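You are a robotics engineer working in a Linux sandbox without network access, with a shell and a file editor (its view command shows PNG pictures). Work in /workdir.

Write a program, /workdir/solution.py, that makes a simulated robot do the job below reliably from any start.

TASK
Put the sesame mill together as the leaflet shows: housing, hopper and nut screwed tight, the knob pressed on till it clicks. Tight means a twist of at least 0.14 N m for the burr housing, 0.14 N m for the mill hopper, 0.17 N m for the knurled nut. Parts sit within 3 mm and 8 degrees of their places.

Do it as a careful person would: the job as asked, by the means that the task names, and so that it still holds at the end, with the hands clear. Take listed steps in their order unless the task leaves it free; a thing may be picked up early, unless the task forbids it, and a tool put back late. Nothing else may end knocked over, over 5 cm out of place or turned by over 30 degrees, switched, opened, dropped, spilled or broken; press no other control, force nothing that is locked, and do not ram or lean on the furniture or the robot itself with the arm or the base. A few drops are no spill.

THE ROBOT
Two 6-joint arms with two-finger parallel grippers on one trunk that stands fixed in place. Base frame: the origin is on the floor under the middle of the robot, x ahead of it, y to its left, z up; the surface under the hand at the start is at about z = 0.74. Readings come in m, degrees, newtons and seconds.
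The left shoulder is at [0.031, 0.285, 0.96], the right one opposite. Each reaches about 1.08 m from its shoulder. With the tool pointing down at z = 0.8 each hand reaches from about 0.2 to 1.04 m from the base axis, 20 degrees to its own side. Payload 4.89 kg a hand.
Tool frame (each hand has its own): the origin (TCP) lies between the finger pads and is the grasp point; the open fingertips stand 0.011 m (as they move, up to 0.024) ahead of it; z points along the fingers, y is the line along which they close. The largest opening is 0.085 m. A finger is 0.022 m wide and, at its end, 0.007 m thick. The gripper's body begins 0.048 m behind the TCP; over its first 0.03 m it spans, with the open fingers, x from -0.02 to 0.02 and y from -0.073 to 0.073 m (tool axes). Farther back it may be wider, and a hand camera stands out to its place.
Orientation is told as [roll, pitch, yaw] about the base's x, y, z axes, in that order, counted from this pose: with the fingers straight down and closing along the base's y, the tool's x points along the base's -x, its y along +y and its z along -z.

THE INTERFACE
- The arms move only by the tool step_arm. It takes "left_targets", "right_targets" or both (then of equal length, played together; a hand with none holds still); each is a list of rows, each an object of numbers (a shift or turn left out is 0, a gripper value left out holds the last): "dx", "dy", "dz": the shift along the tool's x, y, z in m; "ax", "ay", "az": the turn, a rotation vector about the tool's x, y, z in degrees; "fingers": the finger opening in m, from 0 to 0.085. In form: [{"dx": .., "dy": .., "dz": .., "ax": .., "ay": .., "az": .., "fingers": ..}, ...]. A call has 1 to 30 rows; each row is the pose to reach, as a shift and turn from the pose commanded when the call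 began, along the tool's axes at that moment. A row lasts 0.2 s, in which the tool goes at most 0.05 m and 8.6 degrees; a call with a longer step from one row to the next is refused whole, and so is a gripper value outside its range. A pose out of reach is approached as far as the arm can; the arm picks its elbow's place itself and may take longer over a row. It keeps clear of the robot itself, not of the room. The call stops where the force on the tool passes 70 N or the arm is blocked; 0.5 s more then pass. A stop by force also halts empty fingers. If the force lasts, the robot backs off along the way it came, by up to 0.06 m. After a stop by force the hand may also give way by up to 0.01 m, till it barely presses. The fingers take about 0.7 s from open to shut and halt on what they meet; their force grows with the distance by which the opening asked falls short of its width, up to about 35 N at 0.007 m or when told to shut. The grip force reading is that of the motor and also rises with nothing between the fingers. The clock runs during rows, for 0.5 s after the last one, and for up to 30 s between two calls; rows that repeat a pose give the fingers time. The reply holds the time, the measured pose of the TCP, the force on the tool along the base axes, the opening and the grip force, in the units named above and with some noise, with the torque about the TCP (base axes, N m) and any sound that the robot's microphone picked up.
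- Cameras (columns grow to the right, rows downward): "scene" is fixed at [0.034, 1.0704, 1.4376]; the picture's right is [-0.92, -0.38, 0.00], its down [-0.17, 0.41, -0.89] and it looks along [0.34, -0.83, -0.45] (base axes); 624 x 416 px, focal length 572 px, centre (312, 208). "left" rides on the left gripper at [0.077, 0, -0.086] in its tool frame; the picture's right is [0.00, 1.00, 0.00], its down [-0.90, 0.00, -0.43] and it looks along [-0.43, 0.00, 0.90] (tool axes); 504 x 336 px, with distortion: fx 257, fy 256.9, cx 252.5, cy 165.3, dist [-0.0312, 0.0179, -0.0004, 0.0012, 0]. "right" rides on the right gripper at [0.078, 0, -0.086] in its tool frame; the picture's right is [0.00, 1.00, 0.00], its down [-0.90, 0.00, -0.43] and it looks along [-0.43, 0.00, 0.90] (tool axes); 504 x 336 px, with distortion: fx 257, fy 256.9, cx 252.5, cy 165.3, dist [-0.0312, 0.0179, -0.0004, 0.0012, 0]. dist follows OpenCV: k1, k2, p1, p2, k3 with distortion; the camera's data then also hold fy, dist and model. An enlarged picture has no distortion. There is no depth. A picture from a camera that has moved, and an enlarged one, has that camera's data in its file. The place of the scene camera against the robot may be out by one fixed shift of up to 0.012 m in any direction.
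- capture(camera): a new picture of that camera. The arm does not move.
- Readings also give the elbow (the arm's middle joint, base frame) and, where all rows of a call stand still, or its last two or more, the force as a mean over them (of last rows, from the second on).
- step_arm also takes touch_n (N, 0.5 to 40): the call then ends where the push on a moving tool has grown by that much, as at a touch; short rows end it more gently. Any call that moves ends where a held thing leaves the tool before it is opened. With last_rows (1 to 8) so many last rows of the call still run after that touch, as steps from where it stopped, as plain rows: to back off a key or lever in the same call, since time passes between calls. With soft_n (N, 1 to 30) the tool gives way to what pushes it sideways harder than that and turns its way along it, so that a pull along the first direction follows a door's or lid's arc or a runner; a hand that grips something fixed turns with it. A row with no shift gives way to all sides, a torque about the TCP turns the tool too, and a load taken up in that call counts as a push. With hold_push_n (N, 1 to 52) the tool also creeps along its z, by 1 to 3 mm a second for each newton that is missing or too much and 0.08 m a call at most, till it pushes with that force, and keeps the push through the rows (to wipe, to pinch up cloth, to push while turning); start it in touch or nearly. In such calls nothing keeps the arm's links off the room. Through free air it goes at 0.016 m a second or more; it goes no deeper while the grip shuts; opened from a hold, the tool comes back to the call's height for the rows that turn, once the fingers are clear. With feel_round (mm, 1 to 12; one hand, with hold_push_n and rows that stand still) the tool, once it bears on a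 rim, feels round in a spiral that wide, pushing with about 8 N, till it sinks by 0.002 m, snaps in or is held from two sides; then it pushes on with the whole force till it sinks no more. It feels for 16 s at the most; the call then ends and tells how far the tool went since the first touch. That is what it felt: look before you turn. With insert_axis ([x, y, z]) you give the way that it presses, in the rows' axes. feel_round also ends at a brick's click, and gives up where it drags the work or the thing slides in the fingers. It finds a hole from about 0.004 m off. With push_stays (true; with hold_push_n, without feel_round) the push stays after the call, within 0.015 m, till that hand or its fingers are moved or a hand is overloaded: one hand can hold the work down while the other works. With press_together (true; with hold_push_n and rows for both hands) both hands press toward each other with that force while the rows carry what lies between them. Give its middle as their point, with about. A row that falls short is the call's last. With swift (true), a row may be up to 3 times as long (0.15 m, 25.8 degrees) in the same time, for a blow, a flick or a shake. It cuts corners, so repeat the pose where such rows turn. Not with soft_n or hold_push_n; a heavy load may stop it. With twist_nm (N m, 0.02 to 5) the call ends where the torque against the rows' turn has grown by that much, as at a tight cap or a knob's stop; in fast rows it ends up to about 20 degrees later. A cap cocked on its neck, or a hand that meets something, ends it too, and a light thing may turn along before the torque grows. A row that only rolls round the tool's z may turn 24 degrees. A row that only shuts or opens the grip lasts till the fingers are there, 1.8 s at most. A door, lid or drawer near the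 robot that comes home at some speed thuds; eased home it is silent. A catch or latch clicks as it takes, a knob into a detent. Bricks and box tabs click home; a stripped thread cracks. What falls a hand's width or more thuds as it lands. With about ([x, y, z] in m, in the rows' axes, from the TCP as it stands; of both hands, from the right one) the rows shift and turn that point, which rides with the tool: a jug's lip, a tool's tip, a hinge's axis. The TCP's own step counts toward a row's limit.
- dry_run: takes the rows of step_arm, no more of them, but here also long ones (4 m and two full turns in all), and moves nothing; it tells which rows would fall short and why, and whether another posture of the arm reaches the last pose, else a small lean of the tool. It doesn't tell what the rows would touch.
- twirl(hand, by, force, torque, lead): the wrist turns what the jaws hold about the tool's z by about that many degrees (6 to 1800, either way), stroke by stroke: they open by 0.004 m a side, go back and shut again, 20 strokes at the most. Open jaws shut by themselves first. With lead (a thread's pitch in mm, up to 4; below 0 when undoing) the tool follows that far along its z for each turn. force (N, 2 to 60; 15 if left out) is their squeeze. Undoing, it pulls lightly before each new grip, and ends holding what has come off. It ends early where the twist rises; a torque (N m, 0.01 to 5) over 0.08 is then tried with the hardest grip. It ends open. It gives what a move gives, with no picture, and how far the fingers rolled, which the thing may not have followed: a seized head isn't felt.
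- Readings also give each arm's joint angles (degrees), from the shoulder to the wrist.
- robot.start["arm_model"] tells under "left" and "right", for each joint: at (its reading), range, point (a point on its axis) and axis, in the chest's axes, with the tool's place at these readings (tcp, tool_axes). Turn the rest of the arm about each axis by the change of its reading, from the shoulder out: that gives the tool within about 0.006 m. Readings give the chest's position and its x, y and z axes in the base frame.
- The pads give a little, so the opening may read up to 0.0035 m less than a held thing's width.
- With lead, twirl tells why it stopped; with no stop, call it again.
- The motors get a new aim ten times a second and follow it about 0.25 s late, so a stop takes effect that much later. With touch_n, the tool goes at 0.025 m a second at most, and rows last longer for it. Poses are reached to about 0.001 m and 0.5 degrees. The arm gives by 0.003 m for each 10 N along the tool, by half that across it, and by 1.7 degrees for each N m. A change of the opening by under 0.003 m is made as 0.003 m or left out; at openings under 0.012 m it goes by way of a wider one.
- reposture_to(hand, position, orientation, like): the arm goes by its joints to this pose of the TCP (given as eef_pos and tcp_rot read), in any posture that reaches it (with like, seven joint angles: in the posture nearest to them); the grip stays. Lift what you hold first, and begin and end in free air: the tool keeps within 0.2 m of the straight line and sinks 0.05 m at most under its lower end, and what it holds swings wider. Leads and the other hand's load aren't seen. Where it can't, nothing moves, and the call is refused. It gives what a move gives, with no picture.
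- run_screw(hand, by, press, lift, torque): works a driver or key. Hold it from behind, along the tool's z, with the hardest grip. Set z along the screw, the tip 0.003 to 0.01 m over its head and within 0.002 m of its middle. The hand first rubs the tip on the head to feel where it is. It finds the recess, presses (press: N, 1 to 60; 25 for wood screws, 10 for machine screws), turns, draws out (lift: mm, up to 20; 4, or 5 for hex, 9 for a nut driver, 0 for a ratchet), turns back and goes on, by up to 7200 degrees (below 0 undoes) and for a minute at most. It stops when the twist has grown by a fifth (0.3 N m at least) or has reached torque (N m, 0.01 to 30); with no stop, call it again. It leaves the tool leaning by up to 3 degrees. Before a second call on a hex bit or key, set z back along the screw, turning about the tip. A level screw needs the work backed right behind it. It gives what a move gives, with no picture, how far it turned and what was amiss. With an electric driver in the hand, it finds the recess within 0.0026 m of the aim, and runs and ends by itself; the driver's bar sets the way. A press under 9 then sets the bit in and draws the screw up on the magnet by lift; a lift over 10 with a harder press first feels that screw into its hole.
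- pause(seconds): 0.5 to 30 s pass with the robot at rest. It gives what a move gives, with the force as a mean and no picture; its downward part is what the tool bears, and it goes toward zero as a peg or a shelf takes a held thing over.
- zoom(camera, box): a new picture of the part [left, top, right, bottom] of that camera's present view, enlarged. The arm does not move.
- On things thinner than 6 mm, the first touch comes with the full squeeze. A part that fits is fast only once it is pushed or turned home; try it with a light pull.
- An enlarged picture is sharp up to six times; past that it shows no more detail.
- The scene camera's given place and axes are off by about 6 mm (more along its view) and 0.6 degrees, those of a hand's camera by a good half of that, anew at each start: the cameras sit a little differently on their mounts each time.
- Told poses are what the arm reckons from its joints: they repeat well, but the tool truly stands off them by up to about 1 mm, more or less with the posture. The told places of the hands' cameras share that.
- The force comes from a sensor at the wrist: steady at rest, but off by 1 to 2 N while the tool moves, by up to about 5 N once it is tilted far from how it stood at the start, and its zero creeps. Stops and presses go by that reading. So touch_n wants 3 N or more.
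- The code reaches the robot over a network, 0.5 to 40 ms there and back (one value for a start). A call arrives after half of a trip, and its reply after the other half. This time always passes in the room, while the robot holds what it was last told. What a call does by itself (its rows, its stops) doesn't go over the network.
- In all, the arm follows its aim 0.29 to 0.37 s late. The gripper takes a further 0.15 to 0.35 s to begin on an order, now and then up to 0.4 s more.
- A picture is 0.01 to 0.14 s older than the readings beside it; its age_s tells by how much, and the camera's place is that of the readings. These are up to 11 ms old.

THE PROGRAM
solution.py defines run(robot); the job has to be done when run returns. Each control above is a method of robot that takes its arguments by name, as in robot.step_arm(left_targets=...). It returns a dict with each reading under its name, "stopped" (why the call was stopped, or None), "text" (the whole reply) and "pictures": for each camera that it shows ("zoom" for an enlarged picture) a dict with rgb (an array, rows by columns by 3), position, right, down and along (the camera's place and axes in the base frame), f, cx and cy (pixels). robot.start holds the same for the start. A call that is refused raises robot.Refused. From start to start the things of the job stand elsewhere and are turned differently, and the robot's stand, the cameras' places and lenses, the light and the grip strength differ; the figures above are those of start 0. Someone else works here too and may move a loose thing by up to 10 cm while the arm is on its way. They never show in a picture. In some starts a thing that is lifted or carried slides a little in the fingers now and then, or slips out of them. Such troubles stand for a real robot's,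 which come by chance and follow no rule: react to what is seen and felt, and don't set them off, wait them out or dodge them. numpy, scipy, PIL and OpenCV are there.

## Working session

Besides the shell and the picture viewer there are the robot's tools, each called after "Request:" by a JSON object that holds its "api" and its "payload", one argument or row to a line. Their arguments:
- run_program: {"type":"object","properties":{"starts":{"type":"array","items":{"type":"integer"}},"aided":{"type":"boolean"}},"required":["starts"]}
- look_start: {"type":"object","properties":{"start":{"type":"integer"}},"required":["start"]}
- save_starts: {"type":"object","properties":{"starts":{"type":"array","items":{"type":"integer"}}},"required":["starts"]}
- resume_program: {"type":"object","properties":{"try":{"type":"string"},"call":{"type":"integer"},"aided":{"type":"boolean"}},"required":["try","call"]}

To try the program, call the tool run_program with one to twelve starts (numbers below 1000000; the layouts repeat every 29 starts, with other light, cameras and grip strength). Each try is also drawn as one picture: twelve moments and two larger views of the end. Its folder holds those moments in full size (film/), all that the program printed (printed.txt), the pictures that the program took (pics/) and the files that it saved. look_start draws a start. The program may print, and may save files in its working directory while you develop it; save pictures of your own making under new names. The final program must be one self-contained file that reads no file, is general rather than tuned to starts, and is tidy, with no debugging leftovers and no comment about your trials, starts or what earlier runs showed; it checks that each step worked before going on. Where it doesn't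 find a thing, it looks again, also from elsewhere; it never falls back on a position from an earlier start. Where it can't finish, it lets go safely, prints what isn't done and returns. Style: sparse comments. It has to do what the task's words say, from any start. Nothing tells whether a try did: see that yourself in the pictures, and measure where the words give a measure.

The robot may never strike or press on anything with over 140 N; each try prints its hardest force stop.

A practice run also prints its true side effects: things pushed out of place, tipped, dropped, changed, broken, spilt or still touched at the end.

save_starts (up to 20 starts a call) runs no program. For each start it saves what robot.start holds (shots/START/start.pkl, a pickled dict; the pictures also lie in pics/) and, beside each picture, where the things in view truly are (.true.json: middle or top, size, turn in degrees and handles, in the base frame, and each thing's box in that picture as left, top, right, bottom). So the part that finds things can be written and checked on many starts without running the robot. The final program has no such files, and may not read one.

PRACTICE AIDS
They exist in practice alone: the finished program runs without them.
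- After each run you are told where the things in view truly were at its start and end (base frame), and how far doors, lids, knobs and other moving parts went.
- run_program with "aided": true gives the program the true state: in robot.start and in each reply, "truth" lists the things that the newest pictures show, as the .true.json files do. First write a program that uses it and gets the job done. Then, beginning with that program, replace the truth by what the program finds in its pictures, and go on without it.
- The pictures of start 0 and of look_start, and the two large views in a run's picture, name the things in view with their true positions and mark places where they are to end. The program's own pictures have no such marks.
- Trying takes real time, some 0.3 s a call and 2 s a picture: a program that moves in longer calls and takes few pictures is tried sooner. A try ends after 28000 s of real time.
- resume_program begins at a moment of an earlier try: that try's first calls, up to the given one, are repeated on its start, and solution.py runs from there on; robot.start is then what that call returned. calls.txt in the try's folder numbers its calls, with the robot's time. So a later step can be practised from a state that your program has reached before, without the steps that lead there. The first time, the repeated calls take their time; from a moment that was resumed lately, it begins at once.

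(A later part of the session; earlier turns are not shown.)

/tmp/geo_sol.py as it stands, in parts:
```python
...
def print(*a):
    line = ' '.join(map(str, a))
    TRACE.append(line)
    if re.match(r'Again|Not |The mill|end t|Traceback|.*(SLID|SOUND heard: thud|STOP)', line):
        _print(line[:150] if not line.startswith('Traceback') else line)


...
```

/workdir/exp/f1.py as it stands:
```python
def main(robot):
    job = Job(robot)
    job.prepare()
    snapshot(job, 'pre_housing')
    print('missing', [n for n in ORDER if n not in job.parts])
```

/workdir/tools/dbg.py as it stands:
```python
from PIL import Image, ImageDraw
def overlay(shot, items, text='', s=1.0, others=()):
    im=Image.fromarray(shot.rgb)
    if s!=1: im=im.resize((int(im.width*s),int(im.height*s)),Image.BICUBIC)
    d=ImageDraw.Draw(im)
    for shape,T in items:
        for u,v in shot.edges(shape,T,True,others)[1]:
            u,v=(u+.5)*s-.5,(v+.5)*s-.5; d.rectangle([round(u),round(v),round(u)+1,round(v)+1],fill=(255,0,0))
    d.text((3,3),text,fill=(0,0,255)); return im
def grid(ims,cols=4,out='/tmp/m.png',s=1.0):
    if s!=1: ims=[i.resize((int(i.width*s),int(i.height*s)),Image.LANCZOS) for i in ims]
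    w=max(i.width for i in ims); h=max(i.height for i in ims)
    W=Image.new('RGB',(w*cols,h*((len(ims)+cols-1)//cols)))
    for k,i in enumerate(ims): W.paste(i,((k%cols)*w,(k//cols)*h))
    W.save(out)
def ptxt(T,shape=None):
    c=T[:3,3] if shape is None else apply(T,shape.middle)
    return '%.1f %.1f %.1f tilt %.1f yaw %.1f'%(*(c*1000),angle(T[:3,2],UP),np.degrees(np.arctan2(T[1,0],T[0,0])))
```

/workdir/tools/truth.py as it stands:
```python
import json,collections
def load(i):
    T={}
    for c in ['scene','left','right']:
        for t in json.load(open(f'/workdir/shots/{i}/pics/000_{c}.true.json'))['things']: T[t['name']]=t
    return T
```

```bash
cd /workdir && cat src/dev.py && cat tools/chart.py tools/leads.py && ls runs | tail -50 && ls shots | head -50
```

```text
# ---- dev wrapper
import re, pickle, base64, zlib, traceback, io
from PIL import Image, ImageDraw
np.set_printoptions(suppress=True, linewidth=200)
LOG = []
COUNT = [0]
NAMES = dict(cup='mill cup', shaft='mill shaft', cone='cone burr', ring='ring burr', sleeve='spacer sleeve', lid='hopper lid', crank='mill crank',
             housing='burr housing', hopper='mill hopper', nut='knurled nut', knob='crank knob')


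def ptxt(T):
    return '(%.1f %.1f %.1f t%.1f>%.0f y%.1f)' % (*(T[:3, 3] * 1000), angle(T[:3, 2], UP), np.degrees(np.arctan2(T[1, 2], T[0, 2])), yaw_of(T))


def note(tag, name, shots, T, text='', quiet=False):
    if not quiet:
        print('[%d]' % COUNT[0], tag, name, '' if T is None else ptxt(T), text)
    LOG.append((COUNT[0], tag, name, [{k: v for k, v in s.__dict__.items() if k != 'cache'} for s in shots], T, text))


class Proxy:
    def __init__(self, robot):
        self.__dict__['r'] = robot

    def __getattr__(self, k):
        v = getattr(self.r, k)
        if k in ('start', 'Refused'):
            return v

        def f(**a):
            COUNT[0] += 1
            o = v(**a)
            CLOCK[0] = o.get('t', CLOCK[0])
            if o['stopped'] and 'as much as was asked' not in o['stopped'] and 'amount asked' not in o['stopped']:
                print('[%d] STOP' % COUNT[0], o['left_gripper_width'], o['right_gripper_width'], o['stopped'][:200])
            for line in o['text'].split('\n'):
                if 'heard' in line.lower():
                    print('[%d] SOUND' % COUNT[0], line[:200])
            return o
        return f


CLOCK = [0]


def snapshot(job, tag):
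    state = dict(count=COUNT[0], job={k: v for k, v in job.__dict__.items() if k not in ('hands', 'fixtures', 'left', 'right')},
                 fixtures=[(s.back, s.half) for s in job.fixtures],
                 hands=[{k: v for k, v in h.__dict__.items() if k not in ('robot', 'links')} for h in job.hands])
    pickle.dump(state, open('state_%s.pkl' % tag, 'wb'))
    print('[%d] snapshot %s t=%.0f' % (COUNT[0], tag, CLOCK[0]))


def restore(job):
    state = pickle.loads(zlib.decompress(base64.b64decode(STATE)))
    COUNT[0] = state['count']
    job.__dict__.update(state['job'])
    for h, d in zip(job.hands, state['hands']):
        h.__dict__.update(d)
    job.fixtures = [Solid(inv(b), *half) for b, half in state['fixtures']]


def resume(job, left):
    if STATE:
        restore(job)
    return [name for name in left if name not in job.mill]


def true_survey(job):
    have = {t['name']: t for t in job.left.robot.start['truth']}
    job.fixtures = []
    best = min(TRUTH, key=lambda L: sum(np.abs(np.array(L[n]['centre']) - have[n]['centre']).sum() for n in have if n in L))
    for k, n in NAMES.items():
        if n not in best:
            continue
        t = best[n]
        R = spin(UP, t['yaw']) if t['tilt'] < 45 else posture(t['tilt'], t['yaw'])
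        job.parts[k] = pose(t['centre'], R) @ pose(-SHAPES[k].middle - ([0.032, 0, 0.003] if k == 'crank' else np.zeros(3)))
    for n in ('burr board', 'crank board'):
        job.boards.append((*best[n]['centre'][:2], best[n]['yaw'] + 90))
    t = best['mill leaflet']
    job.fixtures.append(Solid(pose(t['centre'], spin(UP, t['yaw'] + 90) @ spin([0, 1, 0], 36)) @ pose((0.1, 0, 0)), 0.1, 0.21, 0.165))
    job.fixtures.append(Solid(pose((t['centre'][0] + 1.19, 0, 1)), 1, 3, 3))


_print = print
TRACE = []


def print(*a):
    line = ' '.join(map(str, a))
    TRACE.append(line)
    if re.match(r'Again|Not |The mill|end t|Traceback|.*(SLID|SOUND heard: thud|STOP)', line):
        _print(line[:150] if not line.startswith('Traceback') else line)


def run(robot):
    if STATE:
        robot.start.update(pickle.loads(zlib.decompress(base64.b64decode(MODEL))))
    try:
        main(Proxy(robot))
    except Exception:
        print(traceback.format_exc())
    finally:
        print('end t=%.0f calls=%d' % (CLOCK[0], COUNT[0]))
        pickle.dump(LOG, open('log.pkl', 'wb'))
        open('trace.txt', 'w').write('\n'.join(TRACE) + '\n')
"""draws the chart of a survey: python tools/chart.py RUN:index ..."""
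import sys,glob,time,os; RUNS=sys.argv[1:]; sys.argv=['x']
os.environ['SOL']='/tmp/geo_sol.py'
exec(open('/workdir/tools/mock.py').read().split("if __name__")[0].replace("G['likeness']=lambda *a:1.0",""))
def mk(d):
    s=Shot.__new__(Shot); s.__dict__.update(d); s.cache={}; return s
from PIL import Image
ims=[]
for run in RUNS:
    run,k=run.split(':'); i=int(run.split('start')[1])%29
    L=pickle.load(open(f'/workdir/runs/{run}/log.pkl','rb')); sv=[l for l in L if l[1]=='survey']
    m=Mock(i); job=Job(m); job.parts={'cup':m.parts['cup']}
    chart=Chart([mk(d) for d in sv[int(k)][3]],0.74); job.furnish(Chart([mk(d) for d in sv[1][3]],0.74))
    t=chart.tones; rgb=np.exp(np.dstack([t[...,0]+t[...,1],t[...,0],t[...,0]+t[...,2]]))*130
    im=np.uint8(np.clip(rgb,0,255)).copy()
    px=lambda p:(int((p[1]+0.72)/CELL),int((p[0]-0.12)/CELL))
    for n,sp in enumerate(chart.spots(job.searchable(chart) if hasattr(job,'searchable') else np.ones(t.shape[:2],bool),48)): cv2.circle(im,px(sp),5,(255,0,0),1)
    for name,T in m.parts.items(): cv2.circle(im,px(middle_of(name,T)),1,(0,0,255),-1)
    if hasattr(job,'searchable'):
        e=np.uint8(job.searchable(chart)); im[(e-cv2.erode(e,np.ones((3,3),np.uint8)))>0]=(0,200,0)
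    ims.append(im[::-1,::-1])
while len(ims)%3: ims.append(ims[0]*0)
Image.fromarray(np.vstack([np.hstack(ims[k:k+3]) for k in range(0,len(ims),3)])).save('/tmp/m.png')
import sys,glob,time; RUNS=sys.argv[1:]; sys.argv=['x']
import os; os.environ['SOL']='/tmp/geo_sol.py'
exec(open('/workdir/tools/mock.py').read().split("if __name__")[0].replace("G['likeness']=lambda *a:1.0",""))
def mk(d):
    s=Shot.__new__(Shot); s.__dict__.update(d); s.cache={}; return s
for run in RUNS:
    i=int(run.split('start')[1])%29
    L=pickle.load(open(f'/workdir/runs/{run}/log.pkl','rb')); sv=[l for l in L if l[1]=='survey']
    m=Mock(i); job=Job(m); job.parts={'cup':m.parts['cup']}
    chart=Chart([mk(d) for d in sv[1][3]],0.74); job.furnish(chart); t=time.time()
    out=[];seen=[]
    for v,name,T in job.leads(chart,ORDER):
        p=middle_of(name,T)
        true=[n for n,P in m.parts.items() if np.linalg.norm(middle_of(n,P)[:2]-p[:2])<0.03 or n=='crank' and np.linalg.norm(apply(P,np.array([.05,0,0]))[:2]-p[:2])<0.03]
        if true and true[0]!=name: continue
        if any(np.linalg.norm(p-q)<0.012 for q in seen): continue
        seen.append(p); out.append('%s%s %.2f'%('' if true else '~',name,v))
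    print(run,'%.0fs'%(time.time()-t),out[:24])
008_start8
008_start9
009_start18
010_start18
011_start18
012_start18
013_start18
014_start18
015_start18
016_start18
017_start18
018_start18
019_start18
020_start18
021_start18
022_start18
023_start18
024_start18
025_start18
026_start18
027_start18
028_start18
029_start18
030_start0
030_start13
030_start15
030_start8
031_start0
031_start13
031_start15
031_start8
032_start0
032_start13
032_start15
032_start18
033_start0
034_start13
034_start15
034_start18
034_start8
035_start18
036_start18
037_start37
037_start38
037_start41
037_start42
037_start45
037_start46
037_start48
037_start50
0
1
10
11
12
13
14
15
16
17
18
19
2
20
21
22
23
24
25
26
27
28
29
3
30
4
5
6
7
8
9
```

```bash
cd /workdir && python tools/build.py --exp exp/f1.py --out /tmp/geo_sol.py && python tools/chart.py 037_start37:1 037_start38:1 037_start41:1 037_start45:1 037_start46:1 037_start48:1 && python -c "
from PIL import Image
im=Image.open('/tmp/m.png'); print(im.size)" && cat tools/mock.py | head -80
```

```text
boards [[0.773, 0.34, 0.0], [0.773, -0.26, -4.5]] leaflet (987.5 90.0 740.0 t0.0>0 y3.0)
boards [[0.578, 0.385, 1.5], [0.568, -0.19, -6.0]] leaflet (765.0 55.0 740.0 t0.0>0 y-3.0)
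boards [[0.44, 0.187, -1.5], [0.403, -0.388, 0.0]] leaflet (617.5 -102.5 740.0 t0.0>0 y-3.0)
boards [[0.463, 0.38, -4.5], [0.475, -0.253, 3.0]] leaflet (652.5 -15.0 740.0 t0.0>0 y4.5)
boards [[0.455, 0.225, -4.5], [0.478, -0.348, -1.5]] leaflet (667.5 -42.5 740.0 t0.0>0 y3.0)
boards [[0.485, 0.332, 1.5], [0.455, -0.25, -7.5]] leaflet (665.0 27.5 740.0 t0.0>0 y1.5)
(1728, 800)
"""kinematic mock with a crude renderer: catches crashes before real runs"""
import sys, pickle, os, numpy as np
G={}
exec(compile(open(os.environ.get('SOL','/workdir/solution.py')).read(),'solution.py','exec'),G)
G['print']=G['_print']
globals().update({k:v for k,v in G.items() if not k.startswith('__')})
exec(open('/workdir/tools/truth.py').read())
G['likeness']=lambda *a:1.0
class Mock:
    class Refused(Exception): pass
    def __init__(s,i):
        s.start=pickle.load(open(f'/workdir/shots/{i}/start.pkl','rb')); s.truth=load(i); s.start['truth']=list(s.truth.values())
        s.T={h:pose(s.start[h+'_eef_pos'],Rotation.from_euler('xyz',s.start[h+'_tcp_rot'],degrees=True).as_matrix()@DOWN) for h in('left','right')}
        s.m={h:inv(s.T[h])@pose(s.start['pictures'][h]['position'],camera_axes(s.start['pictures'][h])) for h in s.T}
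        s.w={h:0.085 for h in s.T}; s.n=0; s.rows=0; s.pics=0
        s.parts={}
        for k,n in NAMES.items():
            if n in s.truth:
                t=s.truth[n]; R=spin(UP,t['yaw']) if t['tilt']<45 else posture(t['tilt'],t['yaw'])
                s.parts[k]=pose(t['centre'],R)@pose(-SHAPES[k].middle-([0.032,0,0.003] if k=='crank' else np.zeros(3)))
        s.held={}
    def reply(s):
        o=dict(stopped=None,text='',pictures={},t=0)
        for h,T in s.T.items():
            o.update({h+'_eef_pos':T[:3,3].tolist(),h+'_tcp_rot':Rotation.from_matrix(T[:3,:3]@DOWN).as_euler('xyz',degrees=True).tolist(),h+'_wrist_force':[0,0,0],h+'_torque':[0,0,0],h+'_gripper_width':s.w[h],h+'_finger_force':0,h+'_mean force':[0,0,0]})
        return o
    def step_arm(s,**k):
        s.n+=1
        for h in s.T:
            rows=k.get(h+'_targets')
            if not rows: continue
            assert len(rows)<=30; s.rows+=len(rows)
            A=s.T[h]; P=A
            for r in rows:
                B=A@pose([r.get(x,0) for x in('dx','dy','dz')],spin([r.get(x,0) for x in('ax','ay','az')],1))
                t=turn_of(P[:3,:3].T@B[:3,:3])
                assert np.linalg.norm(B[:3,3]-P[:3,3])<=0.05 and np.linalg.norm(t)<=(24 if np.hypot(*t[:2])<1e-2 else 8.6),(r,t)
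                P=B
                if 'fingers' in r:
                    s.w[h]=r['fingers']
                    near=[n for n,T in s.parts.items() if n in GRIPS and np.linalg.norm(apply(inv(B),apply(T,UP*GRIPS[n][1]*MM))-[0,0,0.02])<0.015 and s.w[h]<GRIPS[n][0]*MM]
                    if h in s.held and s.w[h]>GRIPS[s.held[h][0]][0]*MM: del s.held[h]
                    elif h not in s.held and near: s.held[h]=(near[-1],inv(B)@s.parts[near[-1]])
                    if h in s.held: s.w[h]=GRIPS[s.held[h][0]][0]*MM
                if h in s.held: s.parts[s.held[h][0]]=B@s.held[h][1]
            s.T[h]=P
        o=s.reply()
        if 'twist_nm' in k:
            s.tw=getattr(s,'tw',0)+1
            if s.tw%3==0: o['stopped']='the torque grew by the amount asked'
        return o
    def pause(s,**k): return s.reply()
    def twirl(s,**k): return s.reply()
    def pic(s,h,f,c):
        s.pics+=1
        C=s.T[h]@s.m[h]; p=dict(position=C[:3,3],right=C[:3,0],down=C[:3,1],along=C[:3,2],f=f,cx=c[0],cy=c[1],rgb=np.zeros((332,504,3),np.uint8))
        sh=Shot(p,C,s.T[h],s.w[h]); im=np.full((332,504,3),60,np.uint8)
        a=np.linspace(0,2*np.pi,73); quads=[]
        for j,(n,T) in enumerate(s.parts.items()):
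            u=sh.project(apply(T,SHAPES[n].middle))
            if np.abs(u-[252,166]).max()>900: continue
            sec=SHAPES[n].section
            for (r0,z0),(r1,z1) in zip(sec,np.roll(sec,-1,0)):
                P0=apply(T,np.c_[r0*np.cos(a),r0*np.sin(a),z0+0*a]); P1=apply(T,np.c_[r1*np.cos(a),r1*np.sin(a),z1+0*a])
                Q=np.stack([P0[:-1],P0[1:],P1[1:],P1[:-1]],1); N=np.c_[(z1-z0)*np.cos(a[1:]),(z1-z0)*np.sin(a[1:]),(r0-r1)+0*a[1:]]@T[:3,:3].T; N=unit(N)
                for q,nn in zip(Q,N):
                    if nn@(sh.eye-q.mean(0))>0: quads.append((-np.linalg.norm(q.mean(0)-sh.eye),sh.project(q),140+60*nn[2]+int(z0*900)%50))
        for d,q,c in sorted(quads,key=lambda t:t[0]): cv2.fillConvexPoly(im,np.int32(np.clip(q,-9000,9000)*16),(c,c,c),cv2.LINE_8,4)
        p['rgb']=im; return p
    def capture(s,camera): return dict(stopped=None,text='',pictures={camera:s.pic(camera,257.,(252.5,165.3))})
    def zoom(s,camera,box):
        k=504/(box[2]-box[0]); assert box[0]>=0 and box[1]>=0 and box[2]<=504 and box[3]<=336,box
        return dict(stopped=None,text='',pictures={'zoom':s.pic(camera,257.*k,((252.5-box[0])*k,(165.3-box[1])*k))})
if __name__=='__main__':
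    os.makedirs('/tmp/mock',exist_ok=True); os.chdir('/tmp/mock')
    for i in sys.argv[1:]:
        m=Mock(int(i)); G['COUNT'][0]=0; G['run'](m); print('calls',m.n,'rows',m.rows,'pics',m.pics)
```

View /tmp/m.png

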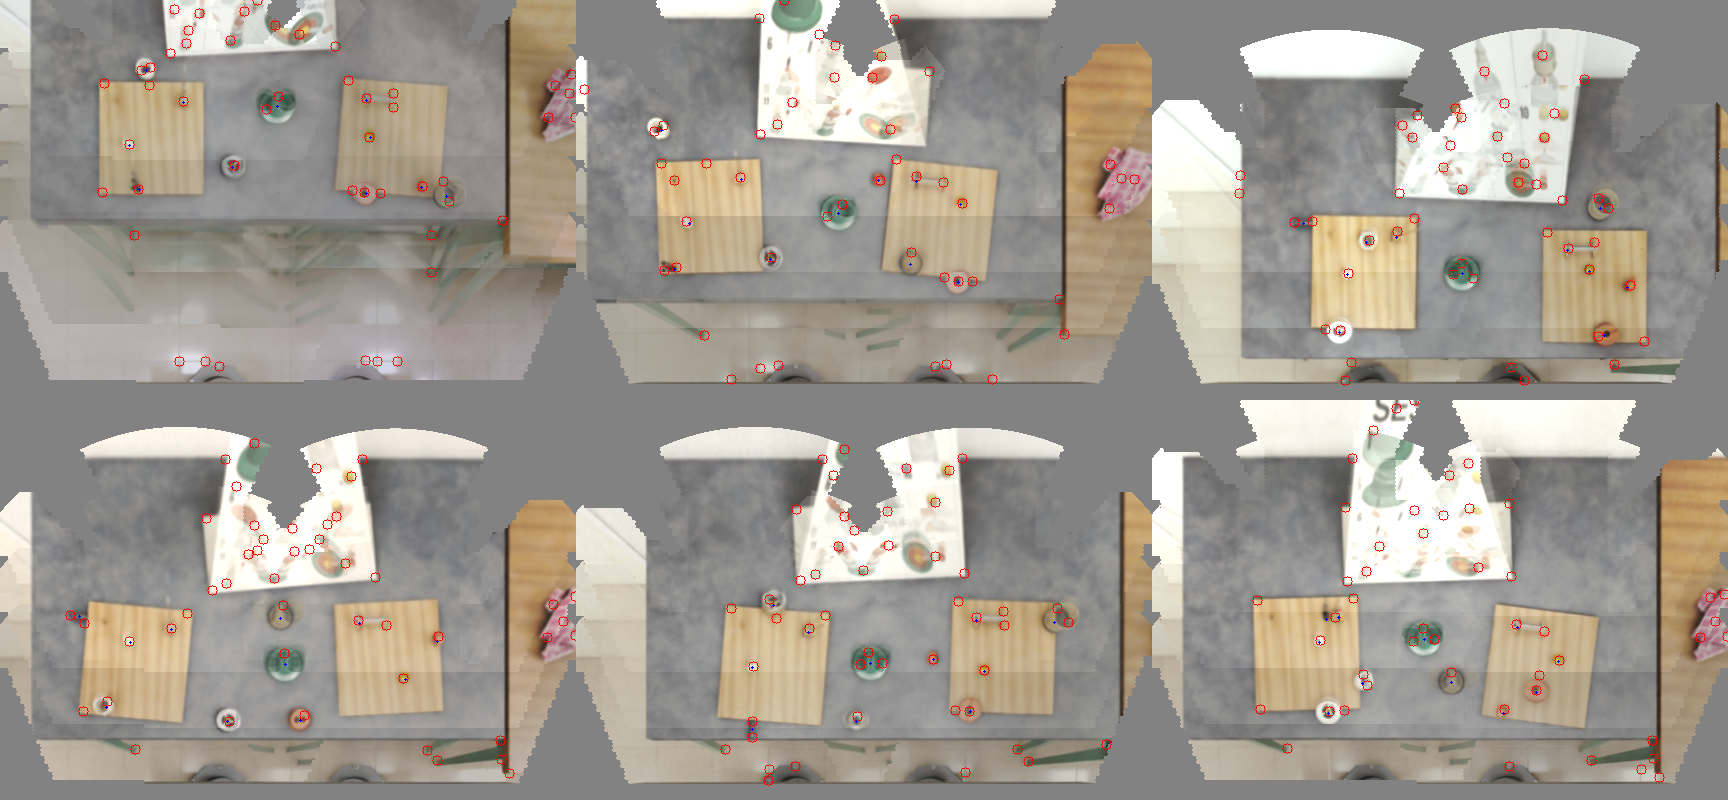

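```bash
cd /workdir && cat tools/showlog.py && grep -h "sleeve" runs/037_start4[156]/trace.txt | grep -v "^\[[0-9]*\] glance [a-r]" | head -40; python tools/showlog.py 037_start41 037_start45 037_start46 -k "(locate|glance) sleeve" -c 4 -s 0.7; python -c "
from PIL import Image
im=Image.open('/tmp/m.png'); print(im.size)"
```

```text
import sys,pickle
src=''.join(open(f'/workdir/src/{p}.py').read() for p in ['kin','shapes','vision'])
exec(src); exec(open('/workdir/tools/dbg.py').read())
def mk(d):
    s=Shot.__new__(Shot); s.__dict__.update(d); s.cache={}; return s
def loadlog(run):
    import glob
    f=glob.glob(f'/workdir/runs/{run}*/log.pkl')[0] if not run.startswith('/') else run
    return [(n,tag,name,[mk(d) for d in shots],T,text) for n,tag,name,shots,T,text in pickle.load(open(f,'rb'))]
if __name__=='__main__':
    import argparse,re
    a=argparse.ArgumentParser(); a.add_argument('run',nargs='+'); a.add_argument('-k',default=''); a.add_argument('-c',type=int,default=3); a.add_argument('-s',type=float,default=1); a.add_argument('-n',action='store_true')
    a=a.parse_args(); ims=[]
    for run in a.run:
      for n,tag,name,shots,T,text in loadlog(run):
        lab=f'{n} {tag} {name}'
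        if re.search(a.k,lab):
            for s in shots: ims.append(overlay(s,[(SHAPES[name],T)] if name in SHAPES and T is not None and not a.n else [],run[-7:]+' '+lab+' '+text[:12]))
    print(len(ims)); grid(ims,a.c,s=a.s)
[66] glance sleeve (562.0 316.3 752.2 t82.8>90 y90.2) sleeve 0.51 knob 0.24 ring 0.24
[75] glance sleeve (204.5 -160.8 752.7 t85.1>-180 y-179.5) sleeve 0.47 crank 0.28 knob 0.22
[77] glance sleeve (158.8 198.9 746.6 t91.9>2 y-179.3) sleeve 0.30 knob 0.24 ring 0.21
[78] glance sleeve (214.4 -86.6 756.0 t109.0>-89 y90.6) sleeve 0.32 ring 0.22 crank 0.21
[79] glance sleeve (204.5 -199.4 751.3 t85.1>-180 y-179.2) sleeve 0.44 knob 0.23 cone 0.22
[81] glance sleeve (215.0 -229.0 745.7 t89.5>-90 y-89.7) sleeve 0.32 knob 0.30 ring 0.25
Not finished: the ring is not where it was. Not done: ring, sleeve, hopper, lid, crank, nut, knob.
[70] glance sleeve (230.2 -550.8 740.2 t90.2>178 y60.9) sleeve 0.47 knob 0.39 ring 0.21
[72] glance sleeve (358.6 266.8 757.4 t87.1>175 y179.0) sleeve 0.26 knob 0.21 crank 0.20
[73] glance sleeve (213.1 -385.8 737.1 t0.3>-144 y-0.0) sleeve 0.38 crank 0.28 cone 0.24
[74] glance sleeve (242.3 -343.9 748.3 t91.1>-62 y119.2) sleeve 0.27 crank 0.24 knob 0.18
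[76] glance sleeve (581.9 547.3 742.6 t83.7>-92 y-90.9) sleeve 0.38 knob 0.26 cone 0.22
[79] glance sleeve (144.4 240.5 746.6 t90.6>1 y-179.5) sleeve 0.27 crank 0.25 knob 0.19
[82] glance sleeve (970.5 196.0 743.8 t83.5>-98 y-101.9) sleeve 0.35 ring 0.32 knob 0.26
[83] glance sleeve (579.8 539.5 754.7 t87.9>-93 y-92.7) sleeve 0.34 knob 0.27 crank 0.23
[85] glance sleeve (243.7 379.7 746.8 t88.6>69 y73.9) sleeve 0.25 crank 0.24 ring 0.20
[192] snapshot pre_sleeve t=361
[198] locate sleeve (226.6 -553.9 742.4 t79.7>180 y179.7) match 0.45 0.09 free (226.6 -553.9 742.4 t79.7>180 y179.7)
Again: the sleeve is not where it was.
[213] glance sleeve (213.6 -386.1 734.9 t0.6>-109 y-0.0) sleeve 0.37
[214] glance sleeve (230.4 -548.1 743.5 t89.5>179 y176.3) sleeve 0.47
[216] glance sleeve (582.6 548.3 742.4 t86.0>-92 y-91.2) sleeve 0.38
[217] glance sleeve (264.2 -384.0 750.6 t94.2>118 y-61.1) sleeve 0.22
[219] glance sleeve (144.7 232.5 747.7 t90.6>1 y-179.4) sleeve 0.29
[221] glance sleeve (962.8 151.0 750.3 t95.1>84 y-99.0) sleeve 0.24
[223] glance sleeve (252.4 401.0 732.3 t0.6>116 y0.0) sleeve 0.24
[224] glance sleeve (159.4 -185.3 752.0 t88.3>-1 y-0.4) sleeve 0.33
[225] glance sleeve (204.3 -197.3 751.0 t85.2>-180 y179.8) sleeve 0.34
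[227] glance sleeve (618.3 503.5 749.1 t96.0>166 y-14.7) sleeve 0.32
[233] locate sleeve (195.6 -552.5 738.1 t0.0>-110 y-0.0) match 0.28 0.05 free (195.6 -552.2 737.6 t0.8>-88 y-0.0)
Again: the sleeve is not where it was.
[248] glance sleeve (230.3 -547.6 744.1 t89.5>179 y177.1) sleeve 0.50
[249] glance sleeve (213.6 -385.8 735.3 t0.4>-114 y-0.0) sleeve 0.36
[251] glance sleeve (582.1 546.7 744.8 t88.9>-92 y-91.9) sleeve 0.38
[252] glance sleeve (242.7 -343.4 747.6 t91.4>-62 y121.0) sleeve 0.23
[254] glance sleeve (181.8 225.6 746.0 t89.8>89 y89.9) sleeve 0.26
[256] glance sleeve (969.3 196.3 745.0 t83.4>-98 y-101.5) sleeve 0.35
[258] glance sleeve (252.8 401.7 735.6 t1.7>85 y0.0) sleeve 0.24
[259] glance sleeve (203.9 -187.1 751.4 t85.0>-180 y178.7) sleeve 0.33
[261] glance sleeve (615.4 497.6 758.9 t95.1>166 y-15.2) sleeve 0.31
120
(1408, 6960)
```

```bash
cd /workdir && grep -h "locate sleeve" runs/03[47]*/trace.txt | head -30; python tools/showlog.py 037_start41 037_start45 037_start46 -k "^(66|76|83) glance sleeve" -c 4 -s 0.9 -n; cp /tmp/m.png /tmp/m1.png;  python tools/showlog.py 037_start46 -k "locate sleeve" -c 4 -s 0.9; python -c "
from PIL import Image
a=Image.open('/tmp/m1.png'); b=Image.open('/tmp/m.png'); print(a.size,b.size)
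b=b.crop((0,0,b.size[0],min(b.size[1],320)))
im=Image.new('RGB',(max(a.size[0],b.size[0]),a.size[1]+b.size[1])); im.paste(a,(0,0)); im.paste(b,(0,a.size[1])); im.save('/tmp/m.png')"
```

```text
[192] locate sleeve (534.6 254.5 749.8 t0.0>-114 y-0.0) match 0.84 0.67 free (535.0 254.7 749.9 t0.7>-134 y-0.0)
[183] locate sleeve (407.8 349.2 749.8 t0.0>176 y0.0) match 0.83 0.73 free (408.6 349.1 749.6 t1.1>173 y0.0)
[185] locate sleeve (504.6 446.5 740.1 t4.6>177 y0.1) match 0.81 0.69 free (504.6 446.5 740.1 t4.6>177 y0.1)
[228] locate sleeve (645.5 372.2 748.0 t0.0>-176 y-0.0) match 0.83 0.72 free (645.3 372.3 748.0 t0.3>-58 y-0.0)
[249] locate sleeve (645.2 371.4 748.7 t0.0>-61 y0.0) match 0.82 0.68 free (645.1 371.6 748.8 t0.3>-75 y0.0)
[186] locate sleeve (446.4 472.8 748.9 t0.0>-125 y-0.0) match 0.83 0.80 free (446.4 472.9 749.0 t0.3>-106 y-0.0)
[191] locate sleeve (534.1 254.4 749.9 t0.0>77 y-0.0) match 0.84 0.71 free (534.2 254.2 749.9 t0.2>101 y-0.0)
[198] locate sleeve (226.6 -553.9 742.4 t79.7>180 y179.7) match 0.45 0.09 free (226.6 -553.9 742.4 t79.7>180 y179.7)
[233] locate sleeve (195.6 -552.5 738.1 t0.0>-110 y-0.0) match 0.28 0.05 free (195.6 -552.2 737.6 t0.8>-88 y-0.0)
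[268] locate sleeve (213.4 -512.4 753.5 t86.4>-90 y-89.2) match 0.44 0.04 free (213.4 -512.4 753.5 t86.4>-90 y-89.2)
[303] locate sleeve (226.6 -553.9 743.0 t79.4>179 y179.8) match 0.44 0.09 free (226.6 -553.9 743.0 t79.4>179 y179.8)
[338] locate sleeve (213.7 -512.7 751.2 t86.6>-90 y-89.1) match 0.45 0.00 free (213.7 -512.7 751.2 t86.6>-90 y-89.1)
[373] locate sleeve (213.9 -512.6 754.0 t86.7>-89 y-89.8) match 0.44 0.06 free (213.9 -512.6 754.0 t86.7>-89 y-89.8)
[408] locate sleeve (213.9 -512.7 749.7 t86.6>-90 y-89.7) match 0.44 0.01 free (213.9 -512.7 749.7 t86.6>-90 y-89.7)
[443] locate sleeve (227.4 -550.1 746.0 t84.0>-177 y-178.7) match 0.28 0.03 free (227.4 -550.1 746.0 t84.0>-177 y-178.7)
[216] locate sleeve (317.9 279.2 748.1 t88.8>177 y179.2) match 0.71 0.48 free (317.9 279.2 748.1 t88.8>177 y179.2)
[229] locate sleeve (318.2 277.5 749.4 t90.0>177 y-87.1) match 0.69 0.65 free (318.2 277.5 749.4 t90.0>177 y-87.1)
[242] locate sleeve (318.2 279.2 749.3 t89.7>177 y-178.8) match 0.65 0.65 free (318.2 279.2 749.3 t89.7>177 y-178.8)
[261] locate sleeve (318.5 279.3 748.9 t90.4>177 y-8.4) match 0.64 0.68 free (318.5 279.3 748.9 t90.4>177 y-8.4)
[265] locate sleeve (318.4 281.0 749.2 t89.4>180 y179.0) match 0.70 0.42 free (318.4 281.0 749.2 t89.4>180 y179.0)
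[269] locate sleeve (318.3 279.2 749.0 t90.0>177 y-118.9) match 0.70 0.69 free (318.3 279.2 749.0 t90.0>177 y-118.9)
[288] locate sleeve (318.5 279.3 749.5 t90.0>177 y-99.3) match 0.69 0.68 free (318.5 279.3 749.5 t90.0>177 y-99.3)
[292] locate sleeve (318.3 279.1 749.5 t89.9>177 y-140.8) match 0.66 0.63 free (318.3 279.1 749.5 t89.9>177 y-140.8)
[183] locate sleeve (325.2 340.9 749.1 t0.0>168 y-0.0) match 0.84 0.77 free (325.3 340.9 749.1 t0.1>152 y-0.0)
[228] locate sleeve (318.9 340.8 749.7 t0.0>135 y0.0) match 0.86 0.81 free (319.1 340.7 749.7 t0.3>143 y0.0)
[246] locate sleeve (370.9 338.9 748.9 t0.0>138 y0.0) match 0.85 0.79 free (371.0 338.9 749.0 t0.2>135 y0.0)
3
16
(1812, 298) (1812, 1192)
```

View /tmp/m.png

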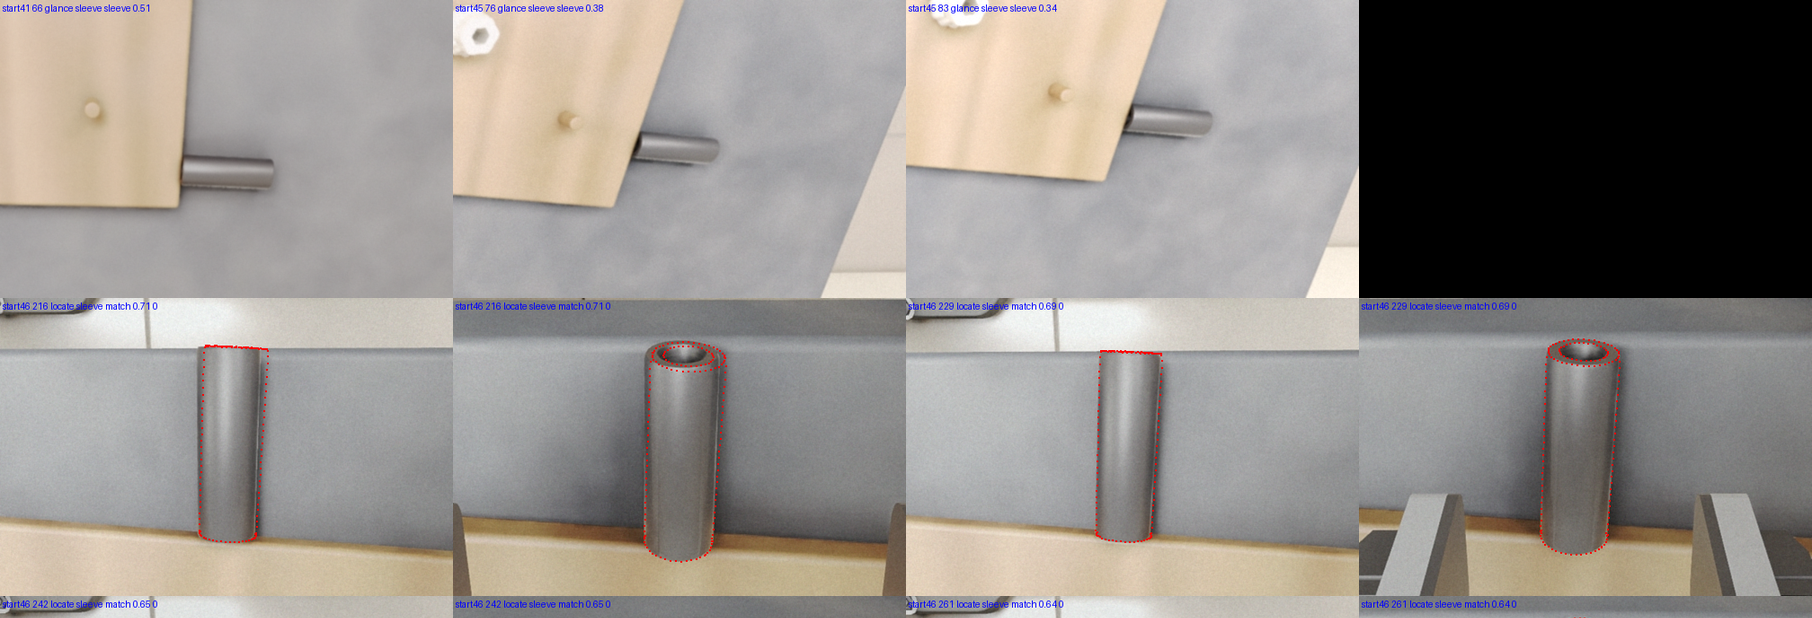

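```bash
cd /workdir && sed -n '/pre_sleeve/,$p' runs/037_start46/trace.txt | cut -c1-220 | head -40; cat tools/geo.py; cat exp/f1.py; cat tools/ed.py; cat tools/truth.py
```

```text
[211] snapshot pre_sleeve t=384
[216] locate sleeve (317.9 279.2 748.1 t88.8>177 y179.2) match 0.71 0.48 free (317.9 279.2 748.1 t88.8>177 y179.2)
stand up 15.24293616057401 (297.9 280.1 776.3 t10.0>-3 y-2.7) (371.4 296.1 756.3 t90.0>-135 y-45.0) (356.7 281.5 784.1 t8.8>45 y45.0)
[223] gripped sleeve 0.0 merit 15.6 (299.0 280.1 779.5 t9.8>-4 y-2.9)
Again: the sleeve was not gripped.
[229] locate sleeve (318.2 277.5 749.4 t90.0>177 y-87.1) match 0.69 0.65 free (318.2 277.5 749.4 t90.0>177 y-87.1)
stand up 3.1828193671049334 (298.1 278.6 777.1 t10.0>-3 y-3.0) (371.6 294.6 756.3 t90.0>-135 y-45.0) (357.4 280.4 784.0 t10.0>45 y45.0)
[236] gripped sleeve 0.0 merit 3.6 (298.9 279.0 779.7 t9.5>-1 y-3.1)
Again: the sleeve was not gripped.
[242] locate sleeve (318.2 279.2 749.3 t89.7>177 y-178.8) match 0.65 0.65 free (318.2 279.2 749.3 t89.7>177 y-178.8)
Again: the sleeve cannot be reached.
[256] glance sleeve (275.4 283.0 755.4 t92.3>-3 y177.9) sleeve 0.67
[261] locate sleeve (318.5 279.3 748.9 t90.4>177 y-8.4) match 0.64 0.68 free (318.5 279.3 748.9 t90.4>177 y-8.4)
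Again: the sleeve cannot be reached.
[265] locate sleeve (318.4 281.0 749.2 t89.4>180 y179.0) match 0.70 0.42 free (318.4 281.0 749.2 t89.4>180 y179.0)
Again: the sleeve cannot be reached.
[269] locate sleeve (318.3 279.2 749.0 t90.0>177 y-118.9) match 0.70 0.69 free (318.3 279.2 749.0 t90.0>177 y-118.9)
Again: the sleeve cannot be reached.
[283] glance sleeve (275.5 282.9 755.4 t92.4>-3 y178.2) sleeve 0.67
[288] locate sleeve (318.5 279.3 749.5 t90.0>177 y-99.3) match 0.69 0.68 free (318.5 279.3 749.5 t90.0>177 y-99.3)
Again: the sleeve cannot be reached.
[292] locate sleeve (318.3 279.1 749.5 t89.9>177 y-140.8) match 0.66 0.63 free (318.3 279.1 749.5 t89.9>177 y-140.8)
Not finished: the sleeve cannot be reached. Not done: sleeve, hopper, lid, crank, nut, knob.
end t=520 calls=293
"""geometric dry run with true places and stubbed vision: finds reach and route failures"""
import sys, time
args=sys.argv[1:]; sys.argv=['x']
exec(open('/workdir/tools/mock.py').read().split("if __name__")[0])
import io, contextlib
class M2(Mock):
    def step_arm(s,**k):
        job=s.job; h=next(h for h in job.hands if h.name+'_targets' in k); A=s.T[h.name]; y0=yaw_of(A@pose(axes=DOWN))
        for r in k[h.name+'_targets']:
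            B=A@pose([r.get(x,0) for x in('dx','dy','dz')],spin([r.get(x,0) for x in('ax','ay','az')],1))
            sl=h.links.slack(B)
            if sl<s.low[0]: s.low=(sl,s.step,h.name,ptxt(B@pose(axes=DOWN)),sys._getframe(2).f_code.co_name,sys._getframe(3).f_code.co_name)
            if job.boards and sl>=2:
                g=job.room(h,[B],job.body(h),job.fixtures[:2])
                if g<s.gap[0]: s.gap=(g,s.step)
        o=Mock.step_arm(s,**{a:b for a,b in k.items() if a!='twist_nm'})
        r=k[h.name+'_targets'][-1]
        if 'fingers' in r:
            s.w[h.name]=r['fingers'] if r['fingers']>0 else width_of(s.want)
        if 'touch_n' in k and h.part and h.part!='cup':
            place=job.place_of(h.part); L=s.T[h.name]@h.held
            stop=place[2]+(THREADS[h.part][1]*MM if h.part in THREADS else 0)
            if np.linalg.norm(L[:2,3]-place[:2])<0.005 and L[2,3]<stop:
                s.T[h.name]=shifted(s.T[h.name],UP*(stop-L[2,3])); s.turn=0
                o=s.reply(); o['stopped']='as much as was asked'; return o
        o=s.reply()
        if 'touch_n' in k and s.step=='knob' and not h.part: o['stopped']='as much as was asked' if s.w[h.name]<0.02 else None
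        if 'hold_push_n' in k and s.step=='knob': o['text']='heard: snap'
        if h.part in THREADS and h.part in job.mill:
            if 'twist_nm' in k:
                s.turn+=(y0-yaw_of(s.T[h.name]@pose(axes=DOWN))+30)%360-30
                if s.turn>(2400 if h.part=='nut' else 530):
                    o['stopped']='amount asked'
                    if h.part!='nut': h.held=h.held@pose((0,0,-0.004))
            if s.turn>(2400 if h.part=='nut' else 530): o[h.name+'_torque']=[0,0,0.25]
        return o
for i in (map(int,args) if args else range(29)):
    m=M2(i); job=Job(m); m.job=job; m.low=(99,); m.gap=(9,); m.turn=0; m.step='prep'; t=time.time()
    G['TRUTH']=[load(i)]; G['snapshot']=lambda *a:None
    m.start['truth']=list(load(i).values())
    try: true_survey(job)
    except KeyError:
        job.fixtures=[Solid(pose((1.087,0.095,0.873),spin([0,1,0],36))@pose((0.1,0,0)),0.1,0.21,0.165),Solid(pose((2.277,0,1)),1,3,3)]
    if os.environ.get('FALL'):
        rng=np.random.default_rng(i)
        for name in STANDS:
            job.fixtures.append(Solid(job.parts[name]@pose(STANDS[name][0]),*STANDS[name][1])); job.origins[name]=job.parts[name]
        fit0=job.fit_part
        def fit_part(name):
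            if name in FALLEN:
                tilt=FALLEN[name][(i+ORDER.index(name))%len(FALLEN[name])]
                for _ in range(100):
                    mid=middle_of(name,job.parts[name])+np.r_[rng.normal(0,0.035,2),0]
                    if len(job.levels(mid,SHAPES[name].radius))>1: continue
                    P=job.guesses(name,mid,(tilt,),True); P=P[rng.integers(len(P))]@pose(axes=spin(UP,rng.uniform(0,360)))
                    if min(s.distance(points_of(name,P)).min() for s in job.things(name))>0.005 and mid[0]>job.boards[0][0]-0.15: break
                job.parts[name]=P; print('fallen',name,ptxt(P))
            fit0(name)
        job.fit_part=fit_part
    def locate(hand,name):
        middle=middle_of(name,job.parts[name]); top=middle+UP*SHAPES[name].height/2*abs(job.parts[name][2,2])
        job.travel(hand,job.view_from_above(hand,top,0.165)); job.travel(hand,job.view_from_above(hand,middle,0.19+(0.054 if name=='shaft' else 0),-3)); m.want=name
    job.locate=locate; job.measure_mill=lambda h:True; job.measure_shaft=job.measure_crank=job.inspect=lambda h:True; job.look_at_seat=lambda h,n:(1,job.seat(n))
    out=io.StringIO()
    try:
        with contextlib.redirect_stdout(out):
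            job.draw_near()
            for name in ORDER:
                m.step=name; job.fit_part(name)
            for h in job.hands: job.park(h)
        res='ok'
    except Failure as e: res='FAIL %s %s'%(m.step,e)
    L=out.getvalue().split('\n')
    if os.environ.get('V'): print('\n'.join(l for l in L if re.search(os.environ['V'],l)))
    print(i,res,'rows',m.rows,'calls',m.n,'slack',np.round(m.low[0]),m.low[1:],'leaflet %.0f'%(m.gap[0]*1000),m.gap[1:],[l.split()[2]+l.split()[5] for l in L if 'gripped' in l and 'merit' in l and float(l.split()[5])<12],[l for l in L if 'Again' in l][:2],'%.0fs'%(time.time()-t),flush=True)
def main(robot):
    job = Job(robot)
    job.prepare()
    snapshot(job, 'pre_housing')
    print('missing', [n for n in ORDER if n not in job.parts])
def sub(path, old, new):
    path='/workdir/src/'+path+'.py'
    s=open(path).read()
    assert s.count(old)==1, (path, s.count(old), old[:60])
    open(path,'w').write(s.replace(old,new))
def span(path, a, b, new):
    path='/workdir/src/'+path+'.py'
    s=open(path).read(); assert s.count(a)==1,(path,s.count(a),a); i=s.index(a); j=s.index(b,i) if b else len(s)
    open(path,'w').write(s[:i]+new+s[j:])
import json,collections
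def load(i):
    T={}
    for c in ['scene','left','right']:
        for t in json.load(open(f'/workdir/shots/{i}/pics/000_{c}.true.json'))['things']: T[t['name']]=t
    return T
```

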